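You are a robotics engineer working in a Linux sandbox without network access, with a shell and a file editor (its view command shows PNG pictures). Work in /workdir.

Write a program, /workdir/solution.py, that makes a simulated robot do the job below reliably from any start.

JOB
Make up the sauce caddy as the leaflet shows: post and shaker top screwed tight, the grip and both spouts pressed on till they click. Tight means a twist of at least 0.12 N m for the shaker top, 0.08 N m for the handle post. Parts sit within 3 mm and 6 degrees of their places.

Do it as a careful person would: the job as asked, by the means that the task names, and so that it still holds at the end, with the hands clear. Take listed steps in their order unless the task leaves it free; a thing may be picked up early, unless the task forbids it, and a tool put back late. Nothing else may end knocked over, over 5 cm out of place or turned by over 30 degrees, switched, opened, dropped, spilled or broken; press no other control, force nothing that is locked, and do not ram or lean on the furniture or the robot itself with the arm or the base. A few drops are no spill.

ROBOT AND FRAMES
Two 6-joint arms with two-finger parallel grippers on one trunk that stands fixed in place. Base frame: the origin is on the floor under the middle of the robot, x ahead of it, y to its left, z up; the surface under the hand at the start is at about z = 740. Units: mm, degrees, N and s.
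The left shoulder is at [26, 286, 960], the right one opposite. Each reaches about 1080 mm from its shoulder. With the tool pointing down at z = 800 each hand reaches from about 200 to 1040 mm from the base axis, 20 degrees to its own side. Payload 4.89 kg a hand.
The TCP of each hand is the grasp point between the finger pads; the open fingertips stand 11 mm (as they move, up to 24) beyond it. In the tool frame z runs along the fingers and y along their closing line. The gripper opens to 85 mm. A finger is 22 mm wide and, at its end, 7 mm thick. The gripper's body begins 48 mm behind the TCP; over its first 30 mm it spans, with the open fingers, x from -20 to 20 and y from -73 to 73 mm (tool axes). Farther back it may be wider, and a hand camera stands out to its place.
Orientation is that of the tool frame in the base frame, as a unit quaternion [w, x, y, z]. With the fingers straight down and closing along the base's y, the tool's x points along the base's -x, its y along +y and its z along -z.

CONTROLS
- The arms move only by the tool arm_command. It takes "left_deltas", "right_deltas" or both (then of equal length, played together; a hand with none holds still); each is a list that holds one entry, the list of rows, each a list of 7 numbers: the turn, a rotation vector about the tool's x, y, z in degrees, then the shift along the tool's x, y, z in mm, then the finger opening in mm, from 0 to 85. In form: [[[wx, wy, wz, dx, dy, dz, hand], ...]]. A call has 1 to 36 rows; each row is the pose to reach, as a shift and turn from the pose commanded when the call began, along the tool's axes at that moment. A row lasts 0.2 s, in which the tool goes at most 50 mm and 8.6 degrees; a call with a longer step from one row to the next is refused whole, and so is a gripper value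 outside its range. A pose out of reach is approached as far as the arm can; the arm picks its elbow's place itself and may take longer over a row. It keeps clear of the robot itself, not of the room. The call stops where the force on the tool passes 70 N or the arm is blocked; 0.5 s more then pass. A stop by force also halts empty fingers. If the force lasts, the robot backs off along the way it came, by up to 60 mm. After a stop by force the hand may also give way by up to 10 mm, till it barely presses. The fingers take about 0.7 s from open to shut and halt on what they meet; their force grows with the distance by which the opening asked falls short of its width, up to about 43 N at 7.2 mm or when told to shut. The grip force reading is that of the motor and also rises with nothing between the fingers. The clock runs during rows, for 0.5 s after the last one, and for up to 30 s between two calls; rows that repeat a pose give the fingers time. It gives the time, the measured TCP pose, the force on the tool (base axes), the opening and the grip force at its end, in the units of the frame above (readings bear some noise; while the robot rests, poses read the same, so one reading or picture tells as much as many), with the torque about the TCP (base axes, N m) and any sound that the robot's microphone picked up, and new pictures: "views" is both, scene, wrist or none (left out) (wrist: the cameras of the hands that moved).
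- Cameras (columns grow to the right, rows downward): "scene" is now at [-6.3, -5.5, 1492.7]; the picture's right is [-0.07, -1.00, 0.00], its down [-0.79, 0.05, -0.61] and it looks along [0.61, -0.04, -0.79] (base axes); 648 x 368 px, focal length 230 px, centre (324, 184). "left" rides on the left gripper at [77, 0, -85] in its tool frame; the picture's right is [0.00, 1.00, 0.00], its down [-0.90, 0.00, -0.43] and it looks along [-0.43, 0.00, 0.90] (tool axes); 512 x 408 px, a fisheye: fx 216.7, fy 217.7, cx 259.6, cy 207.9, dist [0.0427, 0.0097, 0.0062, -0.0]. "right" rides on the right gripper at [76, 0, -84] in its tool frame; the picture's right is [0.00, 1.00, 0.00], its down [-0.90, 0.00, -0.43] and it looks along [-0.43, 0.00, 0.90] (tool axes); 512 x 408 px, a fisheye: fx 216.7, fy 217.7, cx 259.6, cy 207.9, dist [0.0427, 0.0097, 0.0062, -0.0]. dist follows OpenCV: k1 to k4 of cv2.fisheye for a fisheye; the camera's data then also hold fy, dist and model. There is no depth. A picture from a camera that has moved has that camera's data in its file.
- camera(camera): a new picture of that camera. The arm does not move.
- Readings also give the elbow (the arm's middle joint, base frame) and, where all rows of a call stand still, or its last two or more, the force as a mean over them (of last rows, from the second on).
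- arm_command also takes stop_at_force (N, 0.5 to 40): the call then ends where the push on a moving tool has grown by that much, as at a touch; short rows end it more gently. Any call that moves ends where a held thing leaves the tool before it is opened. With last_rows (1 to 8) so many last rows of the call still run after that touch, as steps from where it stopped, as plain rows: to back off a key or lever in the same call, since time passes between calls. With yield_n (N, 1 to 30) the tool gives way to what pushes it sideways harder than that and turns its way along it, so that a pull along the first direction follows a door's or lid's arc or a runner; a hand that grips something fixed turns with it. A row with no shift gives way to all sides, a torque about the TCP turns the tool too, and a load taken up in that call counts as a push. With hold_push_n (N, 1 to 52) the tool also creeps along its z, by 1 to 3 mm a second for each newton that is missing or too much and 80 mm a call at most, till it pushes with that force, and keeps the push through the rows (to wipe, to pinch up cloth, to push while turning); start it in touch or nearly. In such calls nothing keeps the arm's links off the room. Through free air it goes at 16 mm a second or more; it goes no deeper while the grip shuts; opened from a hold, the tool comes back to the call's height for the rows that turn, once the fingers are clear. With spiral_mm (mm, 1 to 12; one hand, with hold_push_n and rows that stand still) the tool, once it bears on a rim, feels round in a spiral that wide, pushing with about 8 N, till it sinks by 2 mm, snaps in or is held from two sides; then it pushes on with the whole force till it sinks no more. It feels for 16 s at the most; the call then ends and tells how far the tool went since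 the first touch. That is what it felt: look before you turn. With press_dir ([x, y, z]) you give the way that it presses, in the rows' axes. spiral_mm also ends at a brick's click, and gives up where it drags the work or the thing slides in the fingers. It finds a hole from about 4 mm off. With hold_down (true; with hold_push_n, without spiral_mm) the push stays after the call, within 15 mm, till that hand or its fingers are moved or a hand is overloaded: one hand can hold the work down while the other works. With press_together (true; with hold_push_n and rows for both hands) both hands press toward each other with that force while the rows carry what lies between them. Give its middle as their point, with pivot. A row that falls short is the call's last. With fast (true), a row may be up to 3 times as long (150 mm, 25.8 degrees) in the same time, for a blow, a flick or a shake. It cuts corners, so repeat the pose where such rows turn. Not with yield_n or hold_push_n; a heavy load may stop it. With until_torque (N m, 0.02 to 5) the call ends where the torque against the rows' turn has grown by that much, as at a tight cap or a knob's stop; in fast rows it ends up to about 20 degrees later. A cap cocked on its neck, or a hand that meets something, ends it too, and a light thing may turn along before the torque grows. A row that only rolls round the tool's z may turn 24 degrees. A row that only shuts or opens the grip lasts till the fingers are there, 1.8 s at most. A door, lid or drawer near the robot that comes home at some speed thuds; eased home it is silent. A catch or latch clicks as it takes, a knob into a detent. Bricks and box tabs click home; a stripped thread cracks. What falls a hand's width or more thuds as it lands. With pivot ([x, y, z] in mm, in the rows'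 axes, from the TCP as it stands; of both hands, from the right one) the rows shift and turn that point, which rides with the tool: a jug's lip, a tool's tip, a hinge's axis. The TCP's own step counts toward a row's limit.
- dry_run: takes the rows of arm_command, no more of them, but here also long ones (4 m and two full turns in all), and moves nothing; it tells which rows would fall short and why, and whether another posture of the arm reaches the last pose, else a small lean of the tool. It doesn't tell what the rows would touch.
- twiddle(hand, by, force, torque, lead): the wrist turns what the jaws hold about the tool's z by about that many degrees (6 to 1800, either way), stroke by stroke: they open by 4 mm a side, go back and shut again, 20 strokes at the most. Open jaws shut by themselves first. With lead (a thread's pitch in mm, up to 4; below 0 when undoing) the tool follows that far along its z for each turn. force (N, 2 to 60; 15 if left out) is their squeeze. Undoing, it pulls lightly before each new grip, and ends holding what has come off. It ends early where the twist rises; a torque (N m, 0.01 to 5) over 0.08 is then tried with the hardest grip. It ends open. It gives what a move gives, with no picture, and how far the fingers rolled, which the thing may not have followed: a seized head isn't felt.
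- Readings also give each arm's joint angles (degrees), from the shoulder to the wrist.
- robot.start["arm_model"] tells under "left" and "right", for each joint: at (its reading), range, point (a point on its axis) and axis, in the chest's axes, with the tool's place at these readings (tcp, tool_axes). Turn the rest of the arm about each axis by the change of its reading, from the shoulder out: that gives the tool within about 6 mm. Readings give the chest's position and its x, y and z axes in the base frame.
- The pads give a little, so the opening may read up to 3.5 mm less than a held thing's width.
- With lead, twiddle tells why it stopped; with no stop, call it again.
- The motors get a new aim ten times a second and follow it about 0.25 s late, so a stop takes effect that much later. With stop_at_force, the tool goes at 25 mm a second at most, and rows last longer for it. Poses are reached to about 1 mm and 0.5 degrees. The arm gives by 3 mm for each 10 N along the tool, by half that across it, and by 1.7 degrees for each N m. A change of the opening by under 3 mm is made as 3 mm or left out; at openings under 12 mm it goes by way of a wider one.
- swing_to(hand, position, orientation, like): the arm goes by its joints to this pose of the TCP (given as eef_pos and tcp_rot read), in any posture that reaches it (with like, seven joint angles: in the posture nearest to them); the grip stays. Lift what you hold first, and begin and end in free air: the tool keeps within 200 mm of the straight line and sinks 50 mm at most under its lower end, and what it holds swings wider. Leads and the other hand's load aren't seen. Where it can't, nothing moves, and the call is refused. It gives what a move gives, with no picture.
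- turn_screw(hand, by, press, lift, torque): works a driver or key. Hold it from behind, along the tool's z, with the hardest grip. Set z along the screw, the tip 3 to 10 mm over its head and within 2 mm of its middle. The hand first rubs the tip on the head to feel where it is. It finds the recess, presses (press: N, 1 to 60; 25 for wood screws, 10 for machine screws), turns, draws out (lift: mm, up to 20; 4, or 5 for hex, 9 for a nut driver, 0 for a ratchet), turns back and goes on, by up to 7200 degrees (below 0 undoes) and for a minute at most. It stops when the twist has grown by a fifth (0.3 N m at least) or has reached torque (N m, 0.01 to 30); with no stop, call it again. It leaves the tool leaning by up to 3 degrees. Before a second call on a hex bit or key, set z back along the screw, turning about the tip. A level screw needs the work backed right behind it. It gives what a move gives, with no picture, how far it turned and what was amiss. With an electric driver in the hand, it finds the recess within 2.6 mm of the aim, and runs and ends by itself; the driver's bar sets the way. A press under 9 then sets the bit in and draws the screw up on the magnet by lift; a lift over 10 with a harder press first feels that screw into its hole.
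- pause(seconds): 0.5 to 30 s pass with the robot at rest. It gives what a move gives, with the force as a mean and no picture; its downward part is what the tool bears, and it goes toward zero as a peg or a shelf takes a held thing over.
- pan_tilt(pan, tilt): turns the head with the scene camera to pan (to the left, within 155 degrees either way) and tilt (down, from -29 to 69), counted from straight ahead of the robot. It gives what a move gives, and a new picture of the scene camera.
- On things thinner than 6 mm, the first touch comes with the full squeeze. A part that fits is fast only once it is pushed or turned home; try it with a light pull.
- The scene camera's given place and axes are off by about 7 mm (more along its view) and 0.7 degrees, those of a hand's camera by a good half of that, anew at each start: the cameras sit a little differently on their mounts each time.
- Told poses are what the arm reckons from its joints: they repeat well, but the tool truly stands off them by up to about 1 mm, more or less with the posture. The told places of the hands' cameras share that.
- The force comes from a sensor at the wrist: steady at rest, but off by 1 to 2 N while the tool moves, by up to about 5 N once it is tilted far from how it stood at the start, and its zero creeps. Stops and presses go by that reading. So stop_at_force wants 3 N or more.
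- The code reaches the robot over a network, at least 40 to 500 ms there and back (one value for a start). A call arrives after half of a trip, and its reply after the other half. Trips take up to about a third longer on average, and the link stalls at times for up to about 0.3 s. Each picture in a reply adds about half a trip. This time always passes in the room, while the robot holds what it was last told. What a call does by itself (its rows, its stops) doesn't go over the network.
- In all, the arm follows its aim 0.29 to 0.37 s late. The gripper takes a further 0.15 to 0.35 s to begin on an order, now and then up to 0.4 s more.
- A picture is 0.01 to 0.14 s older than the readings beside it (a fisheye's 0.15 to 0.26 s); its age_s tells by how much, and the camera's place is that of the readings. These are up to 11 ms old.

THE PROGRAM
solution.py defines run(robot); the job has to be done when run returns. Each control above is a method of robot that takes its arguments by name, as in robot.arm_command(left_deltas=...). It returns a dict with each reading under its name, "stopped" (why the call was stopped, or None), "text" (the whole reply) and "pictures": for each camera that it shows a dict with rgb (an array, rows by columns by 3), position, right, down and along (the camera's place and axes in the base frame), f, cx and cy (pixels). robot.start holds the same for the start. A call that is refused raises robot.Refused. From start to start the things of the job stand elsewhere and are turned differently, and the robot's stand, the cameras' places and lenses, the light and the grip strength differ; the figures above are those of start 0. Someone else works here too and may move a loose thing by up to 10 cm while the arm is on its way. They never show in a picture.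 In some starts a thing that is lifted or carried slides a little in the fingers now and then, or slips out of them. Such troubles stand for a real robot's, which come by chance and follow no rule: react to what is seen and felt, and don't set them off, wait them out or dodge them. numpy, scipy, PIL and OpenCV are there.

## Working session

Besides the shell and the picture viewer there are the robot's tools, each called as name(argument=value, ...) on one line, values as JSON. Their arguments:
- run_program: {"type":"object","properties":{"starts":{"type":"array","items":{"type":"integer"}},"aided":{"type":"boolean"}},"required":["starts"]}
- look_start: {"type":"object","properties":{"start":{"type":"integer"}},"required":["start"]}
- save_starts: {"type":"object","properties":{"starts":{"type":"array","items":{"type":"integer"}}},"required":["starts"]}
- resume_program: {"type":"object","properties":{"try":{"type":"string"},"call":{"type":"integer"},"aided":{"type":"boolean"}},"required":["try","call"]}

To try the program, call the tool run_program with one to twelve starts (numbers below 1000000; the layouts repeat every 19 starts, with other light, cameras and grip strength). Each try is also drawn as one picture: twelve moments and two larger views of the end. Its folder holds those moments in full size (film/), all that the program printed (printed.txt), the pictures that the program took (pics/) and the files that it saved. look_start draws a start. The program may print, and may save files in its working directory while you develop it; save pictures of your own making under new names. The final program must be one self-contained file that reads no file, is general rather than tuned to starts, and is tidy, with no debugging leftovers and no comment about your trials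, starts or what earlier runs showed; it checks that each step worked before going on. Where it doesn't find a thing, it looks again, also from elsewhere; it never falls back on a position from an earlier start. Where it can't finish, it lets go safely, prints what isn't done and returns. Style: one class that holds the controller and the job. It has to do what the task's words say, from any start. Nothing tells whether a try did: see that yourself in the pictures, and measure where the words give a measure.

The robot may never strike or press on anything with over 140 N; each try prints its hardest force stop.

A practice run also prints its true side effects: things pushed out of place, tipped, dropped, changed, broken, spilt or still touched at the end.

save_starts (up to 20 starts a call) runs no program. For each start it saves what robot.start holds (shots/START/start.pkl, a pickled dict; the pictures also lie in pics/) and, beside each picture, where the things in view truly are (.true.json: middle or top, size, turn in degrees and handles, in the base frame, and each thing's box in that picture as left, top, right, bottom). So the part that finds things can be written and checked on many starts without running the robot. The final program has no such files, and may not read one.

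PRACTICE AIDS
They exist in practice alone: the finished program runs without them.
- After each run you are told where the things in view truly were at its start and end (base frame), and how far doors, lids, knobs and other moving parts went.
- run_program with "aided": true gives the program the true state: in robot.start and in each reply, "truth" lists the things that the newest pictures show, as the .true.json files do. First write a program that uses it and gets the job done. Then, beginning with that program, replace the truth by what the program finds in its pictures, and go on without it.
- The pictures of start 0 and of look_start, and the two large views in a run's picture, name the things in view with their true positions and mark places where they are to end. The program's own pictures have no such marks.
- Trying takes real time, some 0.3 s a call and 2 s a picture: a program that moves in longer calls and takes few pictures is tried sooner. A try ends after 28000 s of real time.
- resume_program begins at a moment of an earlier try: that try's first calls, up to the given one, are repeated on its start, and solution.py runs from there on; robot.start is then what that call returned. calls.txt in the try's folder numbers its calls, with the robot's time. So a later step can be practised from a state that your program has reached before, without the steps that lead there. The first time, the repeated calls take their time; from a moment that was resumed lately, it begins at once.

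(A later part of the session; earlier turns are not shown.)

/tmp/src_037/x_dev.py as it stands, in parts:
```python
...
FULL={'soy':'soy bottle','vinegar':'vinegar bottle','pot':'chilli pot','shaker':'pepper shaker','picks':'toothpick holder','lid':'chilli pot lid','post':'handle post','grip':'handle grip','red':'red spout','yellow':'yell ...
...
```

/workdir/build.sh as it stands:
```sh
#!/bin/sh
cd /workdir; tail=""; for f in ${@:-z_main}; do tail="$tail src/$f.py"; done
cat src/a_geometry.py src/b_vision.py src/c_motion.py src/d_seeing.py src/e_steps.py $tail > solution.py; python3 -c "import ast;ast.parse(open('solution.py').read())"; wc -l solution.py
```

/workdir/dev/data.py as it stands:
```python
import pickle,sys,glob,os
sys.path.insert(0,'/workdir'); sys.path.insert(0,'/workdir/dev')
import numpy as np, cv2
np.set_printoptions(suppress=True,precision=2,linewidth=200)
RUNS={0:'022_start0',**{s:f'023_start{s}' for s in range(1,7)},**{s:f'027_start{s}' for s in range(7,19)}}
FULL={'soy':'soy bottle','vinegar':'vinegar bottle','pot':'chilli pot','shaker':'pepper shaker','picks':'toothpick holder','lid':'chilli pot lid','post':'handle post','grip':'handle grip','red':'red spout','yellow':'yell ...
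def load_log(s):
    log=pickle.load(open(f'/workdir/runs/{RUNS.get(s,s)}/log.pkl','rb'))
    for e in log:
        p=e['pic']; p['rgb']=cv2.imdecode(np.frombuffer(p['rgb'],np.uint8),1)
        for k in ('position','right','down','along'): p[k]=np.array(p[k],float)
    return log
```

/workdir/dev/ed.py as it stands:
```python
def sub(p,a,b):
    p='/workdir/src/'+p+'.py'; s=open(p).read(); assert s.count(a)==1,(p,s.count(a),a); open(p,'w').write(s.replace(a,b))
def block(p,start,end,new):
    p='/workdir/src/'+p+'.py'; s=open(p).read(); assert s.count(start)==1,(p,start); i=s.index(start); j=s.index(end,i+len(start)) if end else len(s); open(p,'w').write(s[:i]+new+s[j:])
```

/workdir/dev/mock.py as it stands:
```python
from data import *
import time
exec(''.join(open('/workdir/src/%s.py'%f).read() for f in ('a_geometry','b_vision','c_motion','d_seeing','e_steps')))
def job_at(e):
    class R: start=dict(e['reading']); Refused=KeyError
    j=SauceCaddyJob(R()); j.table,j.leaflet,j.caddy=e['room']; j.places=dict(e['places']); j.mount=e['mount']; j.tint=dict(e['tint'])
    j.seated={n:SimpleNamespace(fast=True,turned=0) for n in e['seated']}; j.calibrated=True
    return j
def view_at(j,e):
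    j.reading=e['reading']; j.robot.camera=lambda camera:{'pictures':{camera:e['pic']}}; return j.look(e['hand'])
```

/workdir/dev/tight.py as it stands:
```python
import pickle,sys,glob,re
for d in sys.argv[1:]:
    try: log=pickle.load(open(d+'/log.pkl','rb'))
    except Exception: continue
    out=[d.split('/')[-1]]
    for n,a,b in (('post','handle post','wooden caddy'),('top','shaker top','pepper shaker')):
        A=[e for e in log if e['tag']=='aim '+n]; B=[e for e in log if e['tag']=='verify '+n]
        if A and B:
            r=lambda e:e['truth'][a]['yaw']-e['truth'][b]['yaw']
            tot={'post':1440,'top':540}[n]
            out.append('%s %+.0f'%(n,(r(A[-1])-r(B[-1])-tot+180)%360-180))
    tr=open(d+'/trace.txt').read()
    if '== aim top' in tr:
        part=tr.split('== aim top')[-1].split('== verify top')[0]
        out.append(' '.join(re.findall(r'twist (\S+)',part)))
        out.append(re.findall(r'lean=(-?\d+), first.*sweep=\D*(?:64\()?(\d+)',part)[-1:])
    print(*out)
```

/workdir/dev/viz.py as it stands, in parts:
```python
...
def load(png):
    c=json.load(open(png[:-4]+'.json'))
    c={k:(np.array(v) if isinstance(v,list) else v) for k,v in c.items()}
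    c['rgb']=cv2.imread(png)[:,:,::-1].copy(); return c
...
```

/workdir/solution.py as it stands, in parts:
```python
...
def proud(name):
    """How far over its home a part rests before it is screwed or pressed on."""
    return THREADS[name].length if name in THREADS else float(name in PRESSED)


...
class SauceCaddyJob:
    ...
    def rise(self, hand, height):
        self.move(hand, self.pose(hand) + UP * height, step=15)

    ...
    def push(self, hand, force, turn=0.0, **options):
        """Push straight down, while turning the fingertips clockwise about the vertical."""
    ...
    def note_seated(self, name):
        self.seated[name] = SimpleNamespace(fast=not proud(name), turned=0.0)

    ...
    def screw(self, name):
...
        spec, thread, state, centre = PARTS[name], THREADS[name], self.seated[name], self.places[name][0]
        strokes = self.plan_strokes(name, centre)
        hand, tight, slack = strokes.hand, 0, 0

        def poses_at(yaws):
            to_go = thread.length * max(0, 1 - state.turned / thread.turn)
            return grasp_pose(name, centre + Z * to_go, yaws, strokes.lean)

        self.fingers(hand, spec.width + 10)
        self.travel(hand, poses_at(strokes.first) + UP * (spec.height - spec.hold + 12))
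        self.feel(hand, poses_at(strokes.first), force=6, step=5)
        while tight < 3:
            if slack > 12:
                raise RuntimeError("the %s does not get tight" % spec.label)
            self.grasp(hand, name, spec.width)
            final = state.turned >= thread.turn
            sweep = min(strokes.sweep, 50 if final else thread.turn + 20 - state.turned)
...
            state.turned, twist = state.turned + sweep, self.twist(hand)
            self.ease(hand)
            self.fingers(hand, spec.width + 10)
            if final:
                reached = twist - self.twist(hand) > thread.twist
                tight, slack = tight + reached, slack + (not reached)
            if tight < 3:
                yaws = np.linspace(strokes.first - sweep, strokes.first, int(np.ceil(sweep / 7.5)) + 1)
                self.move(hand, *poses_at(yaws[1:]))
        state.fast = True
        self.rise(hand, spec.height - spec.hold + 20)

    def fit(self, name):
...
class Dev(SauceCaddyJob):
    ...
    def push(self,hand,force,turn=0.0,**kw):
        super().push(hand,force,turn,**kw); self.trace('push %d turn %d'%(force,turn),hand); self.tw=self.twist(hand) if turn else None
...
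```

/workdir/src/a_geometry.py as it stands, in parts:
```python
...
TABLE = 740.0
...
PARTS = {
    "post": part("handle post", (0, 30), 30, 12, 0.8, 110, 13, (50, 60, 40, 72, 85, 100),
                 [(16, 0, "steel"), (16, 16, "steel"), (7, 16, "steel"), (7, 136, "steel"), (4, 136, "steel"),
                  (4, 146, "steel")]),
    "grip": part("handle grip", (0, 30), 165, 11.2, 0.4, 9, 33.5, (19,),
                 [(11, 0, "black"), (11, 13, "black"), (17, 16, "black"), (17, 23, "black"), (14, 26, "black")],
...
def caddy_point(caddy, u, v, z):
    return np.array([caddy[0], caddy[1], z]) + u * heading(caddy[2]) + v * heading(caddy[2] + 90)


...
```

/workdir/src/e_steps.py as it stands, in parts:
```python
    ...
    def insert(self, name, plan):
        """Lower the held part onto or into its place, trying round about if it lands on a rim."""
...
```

run_program(starts=[45,49,50,51,52,53,54,55,56,57], aided=true)

```text
start 45: the program ran to its end; ended at 928 s after 582 calls; force stops 0; side effects: none; picture: runs/038_start45/film.png
truly, at the start (base frame, mm): wooden caddy middle [436.0, -67.0, 761.0], turned -175.0 degrees; soy bottle middle [594.0, -106.0, 794.0], turned -130.0 degrees; vinegar bottle middle [576.0, -188.0, 799.0], turned 141.0 degrees; chilli pot middle [367.0, 91.0, 766.0], turned -116.0 degrees; pepper shaker middle [470.0, 53.0, 776.0], turned -147.0 degrees; toothpick holder middle [559.0, 173.0, 776.0], turned 58.0 degrees; chilli pot lid middle [380.0, -424.0, 754.0], turned -93.0 degrees; handle post middle [426.0, -318.0, 751.0], turned 177.0 degrees; handle grip middle [367.0, -214.0, 753.0], turned 0.0 degrees; red spout middle [501.0, -229.0, 756.0], turned -167.0 degrees; yellow spout middle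 [441.0, 176.0, 756.0], turned -117.0 degrees; shaker top middle [588.0, 8.0, 749.0], turned -30.0 degrees; caddy leaflet middle [716.0, -55.0, 883.0], turned -90.0 degrees; tea strainer middle [545.0, -650.0, 765.0], turned -90.0 degrees; clay lid middle [545.0, -563.0, 754.0], turned -90.0 degrees; clay cup middle [545.0, -736.0, 765.0], turned -90.0 degrees
truly, at the end (base frame, mm): wooden caddy middle [434.0, -68.0, 761.0], turned -176.0 degrees; soy bottle middle [505.0, -92.0, 804.0], turned 140.0 degrees; vinegar bottle middle [369.0, -103.0, 809.0], turned 50.0 degrees; chilli pot middle [500.0, -34.0, 776.0], turned 34.0 degrees; pepper shaker middle [431.0, -37.0, 786.0], turned 42.0 degrees; toothpick holder middle [365.0, -43.0, 786.0], turned -92.0 degrees; chilli pot lid middle [499.0, -34.0, 809.0], turned -74.0 degrees; handle post middle [436.0, -98.0, 843.0], turned -156.0 degrees; handle grip middle [436.0, -98.0, 918.0], turned -90.0 degrees; red spout middle [505.0, -92.0, 865.0], turned 103.0 degrees; yellow spout middle [369.0, -103.0, 875.0], turned 153.0 degrees; shaker top middle [431.0, -37.0, 823.0], turned 164.0 degrees; clay lid middle [545.0, -563.0, 754.0], turned -90.0 degrees; tea strainer middle [545.0, -650.0, 765.0], turned -90.0 degrees; tea tray middle [360.0, -705.0, 747.0], turned 0.0 degrees; clay cup middle [545.0, -736.0, 765.0], turned -90.0 degrees
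truly, parts that move: door lever turns from 0 (shut) to 40 (open) degrees: -0 at the start, -0 to -0 on the way, -0 at the end
The caddy is made up.
cpu 38 pecks {'red': 4, 'yellow': 5, 'picks': 4}

start 49: the program ran to its end; ended at 926 s after 610 calls; force stops 0; side effects: none; picture: runs/038_start49/film.png
truly, at the start (base frame, mm): wooden caddy middle [712.0, -24.0, 761.0], turned -99.0 degrees; soy bottle middle [706.0, -222.0, 794.0], turned 75.0 degrees; vinegar bottle middle [585.0, -216.0, 799.0], turned 179.0 degrees; chilli pot middle [631.0, 224.0, 766.0], turned 61.0 degrees; pepper shaker middle [766.0, 195.0, 776.0], turned 173.0 degrees; toothpick holder middle [593.0, 64.0, 776.0], turned -73.0 degrees; chilli pot lid middle [570.0, -350.0, 754.0], turned 126.0 degrees; handle post middle [539.0, -48.0, 750.0], turned -131.0 degrees; handle grip middle [868.0, -277.0, 753.0], turned -28.0 degrees; red spout middle [697.0, -295.0, 756.0], turned -166.0 degrees; yellow spout middle [734.0, 134.0, 756.0], turned -51.0 degrees; shaker top middle [705.0, 200.0, 749.0], turned 120.0 degrees; clay lid middle [745.0, -513.0, 754.0], turned -90.0 degrees; tea strainer middle [745.0, -600.0, 765.0], turned -90.0 degrees; tea tray middle [560.0, -655.0, 747.0], turned 0.0 degrees; caddy leaflet middle [915.0, 28.0, 883.0], turned -90.0 degrees
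truly, at the end (base frame, mm): wooden caddy middle [714.0, -25.0, 761.0], turned -99.0 degrees; soy bottle middle [754.0, 38.0, 804.0], turned 30.0 degrees; vinegar bottle middle [732.0, -96.0, 809.0], turned 133.0 degrees; chilli pot middle [695.0, 48.0, 776.0], turned -74.0 degrees; pepper shaker middle [685.0, -19.0, 786.0], turned 180.0 degrees; toothpick holder middle [673.0, -86.0, 786.0], turned -134.0 degrees; chilli pot lid middle [695.0, 49.0, 809.0], turned 35.0 degrees; handle post middle [743.0, -29.0, 843.0], turned -41.0 degrees; handle grip middle [743.0, -29.0, 918.0], turned -117.0 degrees; red spout middle [754.0, 38.0, 865.0], turned 149.0 degrees; yellow spout middle [732.0, -96.0, 875.0], turned -11.0 degrees; shaker top middle [685.0, -19.0, 823.0], turned -52.0 degrees; tea tray middle [560.0, -655.0, 747.0], turned 0.0 degrees; tea strainer middle [745.0, -600.0, 765.0], turned -90.0 degrees; clay lid middle [745.0, -513.0, 754.0], turned -90.0 degrees
truly, parts that move: door lever turns from 0 (shut) to 40 (open) degrees: -0 at the start, -0 to -0 on the way, -0 at the end
Setback: the yellow spout is not where it was.
  in fetch yellow 291 right [734.  135.3 806.4  44.9  -0.2] ['snap']
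The caddy is made up.
cpu 41 pecks {'grip': 4, 'yellow': 5, 'pot': 4, 'shaker': 5}

start 50: the program ran to its end; ended at 983 s after 567 calls; force stops 0; side effects: none; picture: runs/038_start50/film.png
truly, at the start (base frame, mm): wooden caddy middle [681.0, -47.0, 761.0], turned -69.0 degrees; soy bottle middle [828.0, -299.0, 794.0], turned -172.0 degrees; vinegar bottle middle [639.0, -247.0, 799.0], turned -60.0 degrees; chilli pot middle [517.0, 216.0, 766.0], turned -105.0 degrees; pepper shaker middle [732.0, 190.0, 776.0], turned -51.0 degrees; toothpick holder middle [515.0, -80.0, 776.0], turned 84.0 degrees; chilli pot lid middle [509.0, 28.0, 754.0], turned -28.0 degrees; handle post middle [486.0, -251.0, 751.0], turned -57.0 degrees; handle grip middle [642.0, -355.0, 753.0], turned 129.0 degrees; red spout middle [619.0, 114.0, 756.0], turned -130.0 degrees; yellow spout middle [682.0, 262.0, 756.0], turned -60.0 degrees; shaker top middle [524.0, 287.0, 749.0], turned 58.0 degrees; door lever middle [976.0, 511.0, 1021.0], turned to -0.0 degrees (shut 0.0, open 40.0); clay lid middle [695.0, -463.0, 754.0], turned -90.0 degrees; caddy leaflet middle [866.0, 45.0, 883.0], turned -90.0 degrees; light switch rocker middle [936.0, 150.0, 1243.0], turned to 7.0 degrees (shut -7.0, open 7.0)
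truly, at the end (base frame, mm): wooden caddy middle [682.0, -47.0, 761.0], turned -71.0 degrees; soy bottle middle [688.0, 26.0, 804.0], turned 68.0 degrees; vinegar bottle middle [732.0, -102.0, 809.0], turned 179.0 degrees; chilli pot middle [631.0, 6.0, 776.0], turned 150.0 degrees; pepper shaker middle [654.0, -56.0, 786.0], turned 44.0 degrees; toothpick holder middle [677.0, -121.0, 786.0], turned 8.0 degrees; chilli pot lid middle [632.0, 8.0, 809.0], turned -117.0 degrees; handle post middle [710.0, -37.0, 843.0], turned 87.0 degrees; handle grip middle [710.0, -37.0, 918.0], turned 79.0 degrees; red spout middle [688.0, 26.0, 865.0], turned 109.0 degrees; yellow spout middle [732.0, -102.0, 875.0], turned 174.0 degrees; shaker top middle [654.0, -56.0, 823.0], turned -117.0 degrees; tea tray middle [510.0, -605.0, 747.0], turned 0.0 degrees; tea strainer middle [695.0, -550.0, 765.0], turned -90.0 degrees; clay lid middle [695.0, -463.0, 754.0], turned -90.0 degrees; clay cup middle [695.0, -636.0, 765.0], turned -90.0 degrees
truly, parts that move: door lever turns from 0 (shut) to 40 (open) degrees: -0 at the start, -0 to -0 on the way, -0 at the end; light switch rocker turns from -7 (shut) to 7 (open) degrees: 7 at the start, 7 to 7 on the way, 7 at the end
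Setback: the yellow spout is not where it was.
  in fetch yellow 290 left [683.2 261.4 806.6   0.3   0.2] ['snap']
The caddy is made up.
cpu 45 pecks {'red': 4}

start 51: the program ran to its end; ended at 1107 s after 534 calls; force stops 0; side effects: none; picture: runs/038_start51/film.png
truly, at the start (base frame, mm): wooden caddy middle [579.0, 52.0, 761.0], turned -103.0 degrees; soy bottle middle [450.0, -126.0, 794.0], turned -82.0 degrees; vinegar bottle middle [442.0, -223.0, 799.0], turned 180.0 degrees; chilli pot middle [493.0, 282.0, 766.0], turned 0.0 degrees; pepper shaker middle [505.0, 350.0, 776.0], turned -52.0 degrees; toothpick holder middle [453.0, 26.0, 776.0], turned -169.0 degrees; chilli pot lid middle [600.0, -230.0, 754.0], turned -106.0 degrees; handle post middle [675.0, -146.0, 751.0], turned 22.0 degrees; handle grip middle [372.0, -144.0, 753.0], turned -166.0 degrees; red spout middle [437.0, 108.0, 756.0], turned 96.0 degrees; yellow spout middle [451.0, -23.0, 756.0], turned -176.0 degrees; shaker top middle [440.0, 179.0, 749.0], turned 37.0 degrees; clay lid middle [595.0, -363.0, 754.0], turned -90.0 degrees; caddy leaflet middle [762.0, 132.0, 883.0], turned -89.0 degrees; tea strainer middle [595.0, -450.0, 765.0], turned -90.0 degrees; clay cup middle [595.0, -536.0, 765.0], turned -90.0 degrees
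truly, at the end (base frame, mm): wooden caddy middle [581.0, 52.0, 761.0], turned -102.0 degrees; soy bottle middle [625.0, 112.0, 804.0], turned -127.0 degrees; vinegar bottle middle [595.0, -22.0, 809.0], turned 135.0 degrees; chilli pot middle [567.0, 125.0, 776.0], turned -164.0 degrees; pepper shaker middle [551.0, 58.0, 786.0], turned -63.0 degrees; toothpick holder middle [537.0, -8.0, 786.0], turned 115.0 degrees; chilli pot lid middle [567.0, 125.0, 809.0], turned 164.0 degrees; handle post middle [611.0, 45.0, 843.0], turned -146.0 degrees; handle grip middle [611.0, 45.0, 918.0], turned 137.0 degrees; red spout middle [625.0, 112.0, 865.0], turned 80.0 degrees; yellow spout middle [595.0, -22.0, 875.0], turned 154.0 degrees; shaker top middle [551.0, 58.0, 823.0], turned -141.0 degrees; tea tray middle [410.0, -505.0, 747.0], turned 0.0 degrees; tea strainer middle [595.0, -450.0, 765.0], turned -90.0 degrees; clay cup middle [595.0, -536.0, 765.0], turned -90.0 degrees; clay teapot middle [624.0, -670.0, 776.0], turned -90.0 degrees
truly, parts that move: door lever turns from 0 (shut) to 40 (open) degrees: -0 at the start, -0 to -0 on the way, -0 at the end
The caddy is made up.
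cpu 45 pecks {'top': 3}

start 52: the program ran to its end; ended at 910 s after 589 calls; force stops 0; side effects: none; picture: runs/038_start52/film.png
truly, at the start (base frame, mm): wooden caddy middle [697.0, -89.0, 761.0], turned -95.0 degrees; soy bottle middle [574.0, -289.0, 794.0], turned 92.0 degrees; vinegar bottle middle [890.0, -311.0, 799.0], turned 106.0 degrees; chilli pot middle [654.0, 94.0, 766.0], turned 162.0 degrees; pepper shaker middle [513.0, 75.0, 776.0], turned -87.0 degrees; toothpick holder middle [546.0, 132.0, 776.0], turned 27.0 degrees; chilli pot lid middle [571.0, -365.0, 754.0], turned 166.0 degrees; handle post middle [736.0, -258.0, 751.0], turned 1.0 degrees; handle grip middle [697.0, -354.0, 753.0], turned 7.0 degrees; red spout middle [511.0, -178.0, 756.0], turned -164.0 degrees; yellow spout middle [580.0, -57.0, 756.0], turned 169.0 degrees; shaker top middle [587.0, 224.0, 749.0], turned 99.0 degrees; clay lid middle [695.0, -513.0, 754.0], turned -90.0 degrees; caddy leaflet middle [866.0, -5.0, 883.0], turned -90.0 degrees; tea strainer middle [695.0, -600.0, 765.0], turned -90.0 degrees; tea tray middle [510.0, -655.0, 747.0], turned 0.0 degrees
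truly, at the end (base frame, mm): wooden caddy middle [697.0, -89.0, 761.0], turned -95.0 degrees; soy bottle middle [732.0, -24.0, 804.0], turned 47.0 degrees; vinegar bottle middle [720.0, -160.0, 809.0], turned 136.0 degrees; chilli pot middle [672.0, -18.0, 776.0], turned 28.0 degrees; pepper shaker middle [666.0, -85.0, 786.0], turned -100.0 degrees; toothpick holder middle [660.0, -153.0, 786.0], turned -33.0 degrees; chilli pot lid middle [672.0, -17.0, 809.0], turned 76.0 degrees; handle post middle [726.0, -92.0, 843.0], turned -166.0 degrees; handle grip middle [726.0, -92.0, 918.0], turned -83.0 degrees; red spout middle [732.0, -24.0, 865.0], turned 150.0 degrees; yellow spout middle [720.0, -160.0, 875.0], turned 123.0 degrees; shaker top middle [666.0, -85.0, 823.0], turned -4.0 degrees; tea tray middle [510.0, -655.0, 747.0], turned 0.0 degrees; clay lid middle [695.0, -513.0, 754.0], turned -90.0 degrees; tea strainer middle [695.0, -600.0, 765.0], turned -90.0 degrees; clay cup middle [695.0, -686.0, 765.0], turned -90.0 degrees
truly, parts that move: light switch rocker turns from -7 (shut) to 7 (open) degrees: 7 at the start, 7 to 7 on the way, 7 at the end; door lever turns from 0 (shut) to 40 (open) degrees: -0 at the start, -0 to -0 on the way, -0 at the end
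The caddy is made up.
cpu 40 pecks {'grip': 3, 'yellow': 4, 'pot': 3, 'top': 3}

start 53: the program ran to its end; ended at 943 s after 556 calls; force stops 0; side effects: none; picture: runs/038_start53/film.png
truly, at the start (base frame, mm): wooden caddy middle [687.0, -67.0, 761.0], turned -2.0 degrees; soy bottle middle [773.0, -281.0, 794.0], turned 154.0 degrees; vinegar bottle middle [688.0, -327.0, 799.0], turned -4.0 degrees; chilli pot middle [770.0, 67.0, 766.0], turned -139.0 degrees; pepper shaker middle [782.0, 212.0, 776.0], turned -85.0 degrees; toothpick holder middle [659.0, 118.0, 776.0], turned -42.0 degrees; chilli pot lid middle [779.0, -186.0, 754.0], turned 45.0 degrees; handle post middle [603.0, -196.0, 751.0], turned 171.0 degrees; handle grip middle [628.0, 50.0, 753.0], turned -86.0 degrees; red spout middle [540.0, -116.0, 756.0], turned -135.0 degrees; yellow spout middle [547.0, 46.0, 756.0], turned -22.0 degrees; shaker top middle [699.0, 188.0, 749.0], turned 155.0 degrees; clay lid middle [745.0, -513.0, 754.0], turned -90.0 degrees; caddy leaflet middle [916.0, -5.0, 883.0], turned -90.0 degrees; tea strainer middle [745.0, -600.0, 765.0], turned -90.0 degrees
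truly, at the end (base frame, mm): wooden caddy middle [686.0, -66.0, 761.0], turned -2.0 degrees; soy bottle middle [619.0, -34.0, 804.0], turned 63.0 degrees; vinegar bottle middle [756.0, -37.0, 809.0], turned -95.0 degrees; chilli pot middle [616.0, -93.0, 776.0], turned 11.0 degrees; pepper shaker middle [685.0, -96.0, 786.0], turned 69.0 degrees; toothpick holder middle [752.0, -97.0, 786.0], turned -12.0 degrees; chilli pot lid middle [616.0, -93.0, 809.0], turned 14.0 degrees; handle post middle [687.0, -36.0, 843.0], turned -34.0 degrees; handle grip middle [687.0, -36.0, 918.0], turned 179.0 degrees; red spout middle [619.0, -34.0, 865.0], turned 173.0 degrees; yellow spout middle [756.0, -37.0, 875.0], turned -112.0 degrees; shaker top middle [685.0, -96.0, 823.0], turned 128.0 degrees; tea tray middle [560.0, -655.0, 747.0], turned 0.0 degrees; clay lid middle [745.0, -513.0, 754.0], turned -90.0 degrees; tea strainer middle [745.0, -600.0, 765.0], turned -90.0 degrees
truly, parts that move: light switch rocker turns from -7 (shut) to 7 (open) degrees: 7 at the start, 7 to 7 on the way, 7 at the end; door lever turns from 0 (shut) to 40 (open) degrees: -0 at the start, -0 to -0 on the way, -0 at the end
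The caddy is made up.
cpu 36 pecks {'grip': 5, 'red': 3, 'pot': 4}

start 54: the program ran to its end; ended at 1042 s after 583 calls; force stops 0; side effects: none; picture: runs/038_start54/film.png
truly, at the start (base frame, mm): wooden caddy middle [687.0, -75.0, 761.0], turned -90.0 degrees; soy bottle middle [665.0, -254.0, 794.0], turned -48.0 degrees; vinegar bottle middle [784.0, -291.0, 799.0], turned -4.0 degrees; chilli pot middle [512.0, 62.0, 766.0], turned 92.0 degrees; pepper shaker middle [698.0, 109.0, 776.0], turned -89.0 degrees; toothpick holder middle [589.0, 89.0, 776.0], turned 100.0 degrees; chilli pot lid middle [866.0, -301.0, 754.0], turned 73.0 degrees; handle post middle [687.0, -382.0, 751.0], turned 34.0 degrees; handle grip middle [596.0, -391.0, 753.0], turned -95.0 degrees; red spout middle [515.0, -194.0, 756.0], turned 166.0 degrees; yellow spout middle [526.0, -136.0, 756.0], turned -53.0 degrees; shaker top middle [548.0, 161.0, 749.0], turned -84.0 degrees; clay lid middle [695.0, -513.0, 754.0], turned -90.0 degrees; tea strainer middle [695.0, -600.0, 765.0], turned -90.0 degrees; caddy leaflet middle [852.0, -29.0, 883.0], turned -88.0 degrees; light switch rocker middle [935.0, 100.0, 1243.0], turned to 7.0 degrees (shut -7.0, open 7.0)
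truly, at the end (base frame, mm): wooden caddy middle [688.0, -75.0, 761.0], turned -90.0 degrees; soy bottle middle [718.0, -7.0, 804.0], turned 177.0 degrees; vinegar bottle middle [717.0, -142.0, 809.0], turned -49.0 degrees; chilli pot middle [657.0, -6.0, 776.0], turned -9.0 degrees; pepper shaker middle [657.0, -75.0, 786.0], turned 150.0 degrees; toothpick holder middle [658.0, -142.0, 786.0], turned 40.0 degrees; chilli pot lid middle [658.0, -6.0, 809.0], turned -37.0 degrees; handle post middle [718.0, -75.0, 843.0], turned 147.0 degrees; handle grip middle [718.0, -75.0, 918.0], turned 175.0 degrees; red spout middle [718.0, -7.0, 865.0], turned 27.0 degrees; yellow spout middle [717.0, -142.0, 875.0], turned -98.0 degrees; shaker top middle [657.0, -75.0, 823.0], turned 68.0 degrees; tea tray middle [510.0, -655.0, 747.0], turned 0.0 degrees; tea strainer middle [695.0, -600.0, 765.0], turned -90.0 degrees; clay lid middle [695.0, -513.0, 754.0], turned -90.0 degrees; clay cup middle [695.0, -686.0, 765.0], turned -90.0 degrees
truly, parts that move: light switch rocker turns from -7 (shut) to 7 (open) degrees: 7 at the start, 7 to 7 on the way, 7 at the end; door lever turns from 0 (shut) to 40 (open) degrees: -0 at the start, -0 to -0 on the way, -0 at the end
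Setback: the red spout is not where it was.
  in fetch red 239 right [ 514.6 -192.9  807.    29.7    0.1] []
The caddy is made up.
cpu 44 pecks {'yellow': 3, 'shaker': 4, 'lid': 3}

start 55: the program ran to its end; ended at 954 s after 590 calls; force stops 0; side effects: none; picture: runs/038_start55/film.png
truly, at the start (base frame, mm): wooden caddy middle [641.0, -78.0, 761.0], turned 3.0 degrees; soy bottle middle [533.0, 51.0, 794.0], turned -166.0 degrees; vinegar bottle middle [880.0, -124.0, 799.0], turned 163.0 degrees; chilli pot middle [576.0, 234.0, 766.0], turned -162.0 degrees; pepper shaker middle [684.0, 344.0, 776.0], turned -41.0 degrees; toothpick holder middle [567.0, 298.0, 776.0], turned 97.0 degrees; chilli pot lid middle [765.0, -230.0, 754.0], turned -108.0 degrees; handle post middle [489.0, -223.0, 746.0], turned -60.0 degrees; handle grip middle [656.0, 233.0, 753.0], turned -5.0 degrees; red spout middle [663.0, -223.0, 756.0], turned 73.0 degrees; yellow spout middle [500.0, 312.0, 756.0], turned 133.0 degrees; shaker top middle [576.0, 402.0, 749.0], turned -78.0 degrees; clay lid middle [695.0, -363.0, 754.0], turned -90.0 degrees; tea strainer middle [695.0, -450.0, 765.0], turned -90.0 degrees; caddy leaflet middle [861.0, 157.0, 883.0], turned -90.0 degrees; tea tray middle [510.0, -505.0, 747.0], turned 0.0 degrees
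truly, at the end (base frame, mm): wooden caddy middle [641.0, -78.0, 761.0], turned 3.0 degrees; soy bottle middle [573.0, -52.0, 804.0], turned 104.0 degrees; vinegar bottle middle [708.0, -43.0, 809.0], turned 133.0 degrees; chilli pot middle [574.0, -112.0, 776.0], turned 168.0 degrees; pepper shaker middle [644.0, -109.0, 786.0], turned 65.0 degrees; toothpick holder middle [710.0, -104.0, 786.0], turned 83.0 degrees; chilli pot lid middle [573.0, -111.0, 809.0], turned -139.0 degrees; handle post middle [640.0, -48.0, 843.0], turned 179.0 degrees; handle grip middle [640.0, -48.0, 918.0], turned -55.0 degrees; red spout middle [573.0, -52.0, 865.0], turned -17.0 degrees; yellow spout middle [708.0, -43.0, 875.0], turned -176.0 degrees; shaker top middle [644.0, -109.0, 823.0], turned 119.0 degrees; tea tray middle [510.0, -505.0, 747.0], turned 0.0 degrees; tea strainer middle [695.0, -450.0, 765.0], turned -90.0 degrees; clay cup middle [695.0, -536.0, 765.0], turned -90.0 degrees; clay lid middle [695.0, -363.0, 754.0], turned -90.0 degrees
truly, parts that move: light switch rocker turns from -7 (shut) to 7 (open) degrees: 7 at the start, 7 to 7 on the way, 7 at the end; door lever turns from 0 (shut) to 40 (open) degrees: -0 at the start, -0 to -0 on the way, -0 at the end
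Setback: the chilli pot is not where it was.
  in fetch pot 331 left [576.3 232.5 823.5 -45.2   0. ] ['snap']
The caddy is made up.
cpu 41 pecks {'grip': 4, 'yellow': 3}

start 56: the program ran to its end; ended at 1029 s after 578 calls; force stops 0; side effects: none; picture: runs/038_start56/film.png
truly, at the start (base frame, mm): wooden caddy middle [716.0, -11.0, 761.0], turned -98.0 degrees; soy bottle middle [940.0, -321.0, 794.0], turned 145.0 degrees; vinegar bottle middle [704.0, -207.0, 799.0], turned -77.0 degrees; chilli pot middle [667.0, 206.0, 766.0], turned 18.0 degrees; pepper shaker middle [777.0, 148.0, 776.0], turned 80.0 degrees; toothpick holder middle [541.0, 183.0, 776.0], turned 29.0 degrees; chilli pot lid middle [651.0, -279.0, 754.0], turned 3.0 degrees; handle post middle [859.0, -201.0, 751.0], turned 168.0 degrees; handle grip middle [567.0, -187.0, 753.0], turned -72.0 degrees; red spout middle [598.0, -71.0, 756.0], turned 70.0 degrees; yellow spout middle [786.0, 205.0, 756.0], turned 58.0 degrees; shaker top middle [567.0, -8.0, 749.0], turned -58.0 degrees; caddy leaflet middle [915.0, 74.0, 883.0], turned -90.0 degrees; light switch rocker middle [986.0, 150.0, 1243.0], turned to 7.0 degrees (shut -7.0, open 7.0); clay lid middle [745.0, -463.0, 754.0], turned -90.0 degrees
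truly, at the end (base frame, mm): wooden caddy middle [717.0, -12.0, 761.0], turned -98.0 degrees; soy bottle middle [756.0, 52.0, 804.0], turned 104.0 degrees; vinegar bottle middle [738.0, -83.0, 809.0], turned -122.0 degrees; chilli pot middle [697.0, 60.0, 776.0], turned -117.0 degrees; pepper shaker middle [687.0, -7.0, 786.0], turned -44.0 degrees; toothpick holder middle [679.0, -74.0, 786.0], turned -32.0 degrees; chilli pot lid middle [698.0, 60.0, 809.0], turned -87.0 degrees; handle post middle [747.0, -16.0, 843.0], turned -148.0 degrees; handle grip middle [747.0, -16.0, 918.0], turned -162.0 degrees; red spout middle [756.0, 52.0, 865.0], turned 25.0 degrees; yellow spout middle [738.0, -83.0, 875.0], turned -7.0 degrees; shaker top middle [687.0, -7.0, 823.0], turned -77.0 degrees; tea tray middle [560.0, -605.0, 747.0], turned 0.0 degrees; tea strainer middle [745.0, -550.0, 765.0], turned -90.0 degrees; clay lid middle [745.0, -463.0, 754.0], turned -90.0 degrees
truly, parts that move: light switch rocker turns from -7 (shut) to 7 (open) degrees: 7 at the start, 7 to 7 on the way, 7 at the end; door lever turns from 0 (shut) to 40 (open) degrees: -0 at the start, -0 to -0 on the way, -0 at the end
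Setback: the shaker top is not where it was.
  in fetch top 384 left [564.2  -8.4 792.5  -0.1  11.9] []
The caddy is made up.
cpu 40 pecks {'yellow': 4, 'top': 5}

start 57: the program ran to its end; ended at 980 s after 598 calls; force stops 0; side effects: none; picture: runs/038_start57/film.png
truly, at the start (base frame, mm): wooden caddy middle [530.0, -10.0, 761.0], turned -90.0 degrees; soy bottle middle [741.0, -281.0, 794.0], turned -55.0 degrees; vinegar bottle middle [633.0, -261.0, 799.0], turned 88.0 degrees; chilli pot middle [384.0, 34.0, 766.0], turned -115.0 degrees; pepper shaker middle [565.0, 235.0, 776.0], turned 20.0 degrees; toothpick holder middle [425.0, 200.0, 776.0], turned 49.0 degrees; chilli pot lid middle [457.0, -292.0, 754.0], turned -19.0 degrees; handle post middle [566.0, -269.0, 751.0], turned 98.0 degrees; handle grip middle [390.0, -135.0, 753.0], turned -117.0 degrees; red spout middle [409.0, -205.0, 756.0], turned 28.0 degrees; yellow spout middle [342.0, -40.0, 756.0], turned -79.0 degrees; shaker top middle [495.0, 226.0, 749.0], turned -170.0 degrees; clay lid middle [545.0, -463.0, 754.0], turned -90.0 degrees; caddy leaflet middle [712.0, 63.0, 883.0], turned -88.0 degrees; tea strainer middle [545.0, -550.0, 765.0], turned -90.0 degrees; clay cup middle [545.0, -636.0, 765.0], turned -90.0 degrees
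truly, at the end (base frame, mm): wooden caddy middle [531.0, -10.0, 761.0], turned -90.0 degrees; soy bottle middle [561.0, 58.0, 804.0], turned -85.0 degrees; vinegar bottle middle [561.0, -78.0, 809.0], turned 44.0 degrees; chilli pot middle [501.0, 58.0, 776.0], turned 122.0 degrees; pepper shaker middle [502.0, -9.0, 786.0], turned -52.0 degrees; toothpick holder middle [502.0, -77.0, 786.0], turned -12.0 degrees; chilli pot lid middle [502.0, 58.0, 809.0], turned -109.0 degrees; handle post middle [561.0, -10.0, 843.0], turned -28.0 degrees; handle grip middle [561.0, -10.0, 918.0], turned 153.0 degrees; red spout middle [561.0, 58.0, 865.0], turned -107.0 degrees; yellow spout middle [561.0, -78.0, 875.0], turned -142.0 degrees; shaker top middle [502.0, -9.0, 823.0], turned -65.0 degrees; tea strainer middle [545.0, -550.0, 765.0], turned -90.0 degrees; tea tray middle [360.0, -605.0, 747.0], turned 0.0 degrees; clay lid middle [545.0, -463.0, 754.0], turned -90.0 degrees; clay cup middle [545.0, -636.0, 765.0], turned -90.0 degrees
truly, parts that move: door lever turns from 0 (shut) to 40 (open) degrees: -0 at the start, -0 to -0 on the way, -0 at the end
Setback: the chilli pot is not where it was.
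  in fetch pot 325 left [384.4  35.1 862.4   0.2   0.3] ['snap']
The caddy is made up.
cpu 41 pecks {'red': 4}
```

```bash
cd /workdir/dev; python3 tight.py ../runs/038* | cut -c1-150; cat ../runs/038_start45/calls.txt | tail -2; ls ../runs/038_start45; cat ../runs/038_start45/printed.txt
```

```text
038_start45 post +2 top -5 0.012 0.031 0.012 -0.019 -0.009 0.077 0.120 0.131 0.111 0.115 0.166 0.138 0.075 0.178 [('20', '100')]
038_start49 post +0 top +0 0.027 0.043 0.005 0.025 0.131 0.101 0.282 0.242 0.186 [('20', '115')]
038_start50 post +1 top +0 0.027 0.038 0.041 0.031 0.058 0.263 0.200 0.262 [('20', '115')]
038_start51 post +1 top +0 0.000 0.035 0.030 -0.045 0.077 0.135 0.146 0.217 0.134 0.078 0.201 [('20', '125')]
038_start52 post +0 top +1 0.006 0.025 0.017 -0.021 0.060 0.116 0.108 0.079 0.075 0.128 0.109 0.022 0.110 0.150 0.103 0.108 0.111 0.125 0.168 0.165 [(
038_start53 post -1 top +0 0.034 0.024 0.007 0.037 0.030 0.143 0.235 0.190 0.201 [('20', '95')]
038_start54 post +0 top -3 0.013 0.027 0.018 -0.001 0.101 0.152 0.119 0.140 0.129 0.156 [('20', '120')]
038_start55 post +1 top +0 0.043 0.042 0.023 0.054 0.015 0.171 0.132 0.164 0.162 [('-20', '120')]
038_start56 post +0 top -1 0.019 0.022 0.038 0.039 0.112 0.167 0.224 0.196 [('20', '120')]
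038_start57 post +0 top -1 -0.001 0.051 0.029 0.017 0.087 0.131 0.091 0.158 0.149 0.120 0.230 [('20', '120')]
581 926.5 s dry_run
582 928.4 s arm_command
calls.txt
film
film.png
log.pkl
pics
printed.txt
solution.py
trace.txt
The caddy is made up.
cpu 38 pecks {'red': 4, 'yellow': 5, 'picks': 4}
```

```bash
cd /workdir; cat > dev/final_check.py <<'EOF'
"""Largest miss of any part from its seat, from the last true places logged in aided runs."""
import pickle,sys,numpy as np
sys.path.insert(0,'/workdir/dev')
from mock import *
for d in sys.argv[1:]:
    log=pickle.load(open(d+'/log.pkl','rb')); T=log[-1]['truth']; c=T['wooden caddy']; cad=np.r_[c['centre'][:2],c['yaw']]
    errs={n:float(np.linalg.norm(caddy_point(cad,*s.seat,TABLE+s.home+s.height/2)-T[FULL[n]]['centre'])) for n,s in PARTS.items()}
    k=max(errs,key=errs.get); print(d.split('/')[-1],'worst %s %.1f'%(k,errs[k]),'max tilt',max(T[FULL[n]]['tilt'] for n in PARTS))
EOF
cd dev; python3 final_check.py ../runs/038* ../runs/037_start3* ../runs/037_start4[0-7]
```

```text
038_start45 worst red 1.7 max tilt 0
038_start49 worst lid 2.1 max tilt 0
038_start50 worst pot 1.6 max tilt 0
038_start51 worst yellow 1.8 max tilt 0
038_start52 worst lid 1.9 max tilt 0
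038_start53 worst yellow 1.8 max tilt 0
038_start54 worst yellow 1.5 max tilt 0
038_start55 worst shaker 1.8 max tilt 0
038_start56 worst picks 1.7 max tilt 0
038_start57 worst shaker 1.5 max tilt 0
037_start37 worst picks 1.4 max tilt 0
037_start38 worst shaker 1.5 max tilt 0
037_start39 worst yellow 2.4 max tilt 0
037_start40 worst shaker 1.5 max tilt 0
037_start41 worst red 1.5 max tilt 0
037_start42 worst pot 2.0 max tilt 0
037_start43 worst picks 1.7 max tilt 0
037_start44 worst lid 1.9 max tilt 0
037_start45 worst red 1.7 max tilt 0
037_start46 worst red 1.9 max tilt 0
037_start47 worst yellow 1.9 max tilt 0
```

```bash
cd /workdir/dev; for r in 52 45; do echo == $r; awk '/== aim top/{f=1} /== verify top/{f=0} f' ../runs/038_start$r/trace.txt | grep -E "push|twist|namespace" | paste -sd' ' | sed 's/    push/\npush/g' | sed 's/call [0-9]* t [0-9.]* //; s/  */ /g' | cut -c1-200; done; for r in ../runs/038*; do echo $r $(awk '/== aim post/{f=1} /== verify post/{f=0} f' $r/trace.txt | grep -E "twist" | awk '{print $2}' | tail -8); done
```

```text
== 52
 namespace(merit=np.float64(28.32620849609375), hand='right', lean=0, pick_yaw=np.float64(0.0), put_yaw=np.float64(135.0)) namespace(merit=115.0, hand='right', lean=20, first=np.float64(55.0), sweep=n
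push 10 turn 120 right [663. -77.6 845.9 -65. 20.4] F [1.3, -1.3, 10.0] w 34.7 twist 0.006 
push 10 turn 120 right [663.5 -77.5 844.2 -65. 20.9] F [-0.3, -0.7, 11.4] w 34.7 twist 0.025 
push 10 turn 120 right [662.6 -77.4 843.6 -65. 20.7] F [1.0, -1.3, 10.8] w 34.7 twist 0.017 
push 10 turn 120 right [662.3 -77.8 841.1 -64.8 20.7] F [0.6, -0.2, 10.2] w 34.7 twist -0.021 
push 10 turn 80 right [659.2 -82. 841.6 -24.9 20.2] F [1.7, -1.2, 8.8] w 34.7 twist 0.060 
push 20 turn 50 right [658.1 -85.7 836.6 5.3 20.5] F [3.1, -1.3, 17.4] w 34.3 twist 0.116 
push 20 turn 50 right [659.3 -85.7 839.6 5.4 20.4] F [0.2, -0.2, 19.3] w 34.7 twist 0.108 
push 21 turn 50 right [658.6 -85.9 838.3 5.1 21. ] F [2.3, -0.4, 20.7] w 34.3 twist 0.079 
push 22 turn 50 right [657.8 -85.9 836.8 5.3 20.8] F [1.3, -0.5, 20.3] w 34.7 twist 0.075 
push 22 turn 50 right [657.9 -86.1 835.9 5. 20.7] F [1.8, -0.3, 20.2] w 34.3 twist 0.128 
push 23 turn 50 right [657.6 -85.7 835.8 5.4 20.6] F [0.8, -0.5, 21.3] w 34.7 twist 0.109 
push 24 turn 50 right [658.1 -85.8 836.6 5.1 20.8] F [1.1, 0.3, 22.0] w 34.3 twist 0.022 
push 24 turn 50 right [657.7 -85.9 835.9 5.4 20.6] F [0.7, -1.2, 21.6] w 34.7 twist 0.110 
push 25 turn 50 right [658.3 -85.1 836. 5. 20.8] F [2.5, -2.4, 21.8] w 34.3 twist 0.150 
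push 27 turn 50 right [657.7 -85.6 834.4 5.3 20.7] F [2.3, -0.2, 24.5] w 34.7 twist 0.103 
push 28 turn 50 right [658.4 -85.6 833.6 5.3 20.7] F [0.8, -0.8, 24.6] w 34.3 twist 0.108 
push 29 turn 50 right [658. -85.8 832.4 5.2 20.9] F [1.6, -0.4, 24.1] w 34.7 twist 0.111 
push 29 turn 50 right [658.2 -86.1 832.6 5.1 20.7] F [3.6, -2.0, 27.3] w 34.3 twist 0.125 
push 30 turn 50 right [659.3 -85.6 834. 5.3 21. ] F [0.3, -2.3, 25.0] w 34.7 twist 0.168 
push 33 turn 50 right [658.8 -85.9 832.8 5.2 21.2] F [1.1, -3.9, 29.1] w 34.3 twist 0.165
== 45
 namespace(merit=np.float64(28.32620849609375), hand='right', lean=0, pick_yaw=np.float64(0.0), put_yaw=np.float64(135.0)) namespace(merit=np.float64(115.0), hand='right', lean=20, first=np.float64(-2
push 10 turn 100 right [ 436.6 -31.4 845.8 -125.2 20.4] F [0.6, -0.1, 9.3] w 34.7 twist 0.012 
push 10 turn 100 right [ 435.5 -31.8 844.2 -124.8 19.8] F [0.7, -1.6, 10.1] w 34.7 twist 0.031 
push 10 turn 100 right [ 435.3 -31.7 844. -125.1 20.1] F [-0.2, 0.4, 10.4] w 34.7 twist 0.012 
push 10 turn 100 right [ 435.9 -31.6 842.6 -125. 19.8] F [-0.2, 1.2, 6.5] w 34.4 twist -0.019 
push 10 turn 100 right [ 435.9 -32.3 842. -124.8 19.4] F [-0.1, 0.3, 9.7] w 34.7 twist -0.009 
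push 10 turn 60 right [430.4 -30.7 840.6 -85. 20. ] F [-1.8, -0.3, 12.6] w 34.4 twist 0.077 
push 20 turn 50 right [430.1 -29.8 839.8 -74.7 20. ] F [-1.0, 0.6, 19.5] w 34.7 twist 0.120 
push 20 turn 50 right [430.5 -29.5 839.6 -74.8 20.4] F [-1.6, -0.4, 19.6] w 34.7 twist 0.131 
push 21 turn 50 right [430.4 -30.4 839.2 -74.6 19.9] F [-0.7, 1.5, 21.8] w 34.7 twist 0.111 
push 22 turn 50 right [430.3 -29.8 838.6 -74.8 20.2] F [-1.2, -1.0, 21.3] w 34.7 twist 0.115 
push 22 turn 50 right [430.5 -29.7 837.9 -75. 20.7] F [-2.1, -0.2, 21.4] w 34.4 twist 0.166 
push 25 turn 50 right [430.2 -30. 836.7 -74.3 20.4] F [-0.9, -1.7, 24.5] w 34.7 twist 0.138 
push 27 turn 50 right [429.9 -30.3 834.3 -74.6 20.6] F [-1.4, 0.3, 22.8] w 34.4 twist 0.075 
push 28 turn 50 right [430.3 -29.8 834.6 -74.8 19.9] F [-0.8, -1.1, 22.3] w 34.7 twist 0.178
../runs/038_start45 0.009 0.020 0.019 0.010 0.139 0.170 0.180 0.170
../runs/038_start49 0.030 0.010 0.030 0.030 0.150 0.170 0.150 0.150
../runs/038_start50 0.010 0.019 0.030 0.010 0.140 0.160 0.160 0.160
../runs/038_start51 0.020 0.020 0.020 0.040 0.120 0.160 0.160 0.170
../runs/038_start52 0.020 -0.000 0.010 0.020 0.090 0.180 0.200 0.200
../runs/038_start53 0.020 0.030 0.010 0.020 0.160 0.130 0.140 0.159
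../runs/038_start54 0.020 0.010 0.010 0.020 0.140 0.120 0.130 0.130
../runs/038_start55 0.020 0.030 0.020 0.020 0.150 0.150 0.170 0.179
../runs/038_start56 0.010 0.000 0.030 0.030 0.140 0.160 0.150 0.160
../runs/038_start57 0.010 0.030 0.020 -0.000 0.130 0.190 0.200 0.190
```

```bash
cd /workdir/dev; cat > /tmp/e.py <<'EOF'
from ed import *
sub('d_seeing','SimpleNamespace(fast=not proud(name), turned=0.0)','SimpleNamespace(fast=not proud(name), turned=0.0, tight=0)')
sub('e_steps','hand, tight, slack = strokes.hand, 0, 0','hand, slack = strokes.hand, 0')
sub('e_steps','''        while tight < 3:
''','''        while not state.fast:
''')
sub('e_steps','''            self.push(hand, thread.final_push * (1 + tight / 8 + slack / 30) if final else thread.push, sweep)
''','''            firmer = 1 + min(state.tight / 8 + slack / 30, 0.35)
            self.push(hand, thread.final_push * firmer if final else thread.push, sweep)
''')
sub('e_steps','''                tight, slack = tight + reached, slack + (not reached)
            if tight < 3:
''','''                state.tight, slack = state.tight + int(reached), slack + int(not reached)
                state.fast = state.tight >= 3
            if not state.fast:
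''')
sub('e_steps','''        state.fast = True
        self.rise(hand, spec.height - spec.hold + 20)
''','''        self.rise(hand, spec.height - spec.hold + 20)
''')
EOF
PYTHONPATH=. python3 /tmp/e.py; cd ..; ./build.sh; awk 'length>120' solution.py; python3 -m pyflakes solution.py 2>&1 | head; grep -n "^class \|print(\|open(\|pickle\|truth" solution.py; sed -n '/    def screw/,/    def fit/p' solution.py
```

```text
1491 solution.py
python3.13: No module named pyflakes
749:class SauceCaddyJob:
1478:                print("Setback: %s." % setback)
1487:        print("Not done: %s." % left if left else "The caddy is made up.")
    def screw(self, name):
        """Run a part down its thread stroke by stroke, till three ever firmer strokes reach the twist asked."""
        spec, thread, state, centre = PARTS[name], THREADS[name], self.seated[name], self.places[name][0]
        strokes = self.plan_strokes(name, centre)
        hand, slack = strokes.hand, 0

        def poses_at(yaws):
            to_go = thread.length * max(0, 1 - state.turned / thread.turn)
            return grasp_pose(name, centre + Z * to_go, yaws, strokes.lean)

        self.fingers(hand, spec.width + 10)
        self.travel(hand, poses_at(strokes.first) + UP * (spec.height - spec.hold + 12))
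        self.feel(hand, poses_at(strokes.first), force=6, step=5)
        while not state.fast:
            if slack > 12:
                raise RuntimeError("the %s does not get tight" % spec.label)
            self.grasp(hand, name, spec.width)
            final = state.turned >= thread.turn
            sweep = min(strokes.sweep, 50 if final else thread.turn + 20 - state.turned)
            firmer = 1 + min(state.tight / 8 + slack / 30, 0.35)
            self.push(hand, thread.final_push * firmer if final else thread.push, sweep)
            state.turned, twist = state.turned + sweep, self.twist(hand)
            self.ease(hand)
            self.fingers(hand, spec.width + 10)
            if final:
                reached = twist - self.twist(hand) > thread.twist
                state.tight, slack = state.tight + int(reached), slack + int(not reached)
                state.fast = state.tight >= 3
            if not state.fast:
                yaws = np.linspace(strokes.first - sweep, strokes.first, int(np.ceil(sweep / 7.5)) + 1)
                self.move(hand, *poses_at(yaws[1:]))
        self.rise(hand, spec.height - spec.hold + 20)

    def fit(self, name):
```

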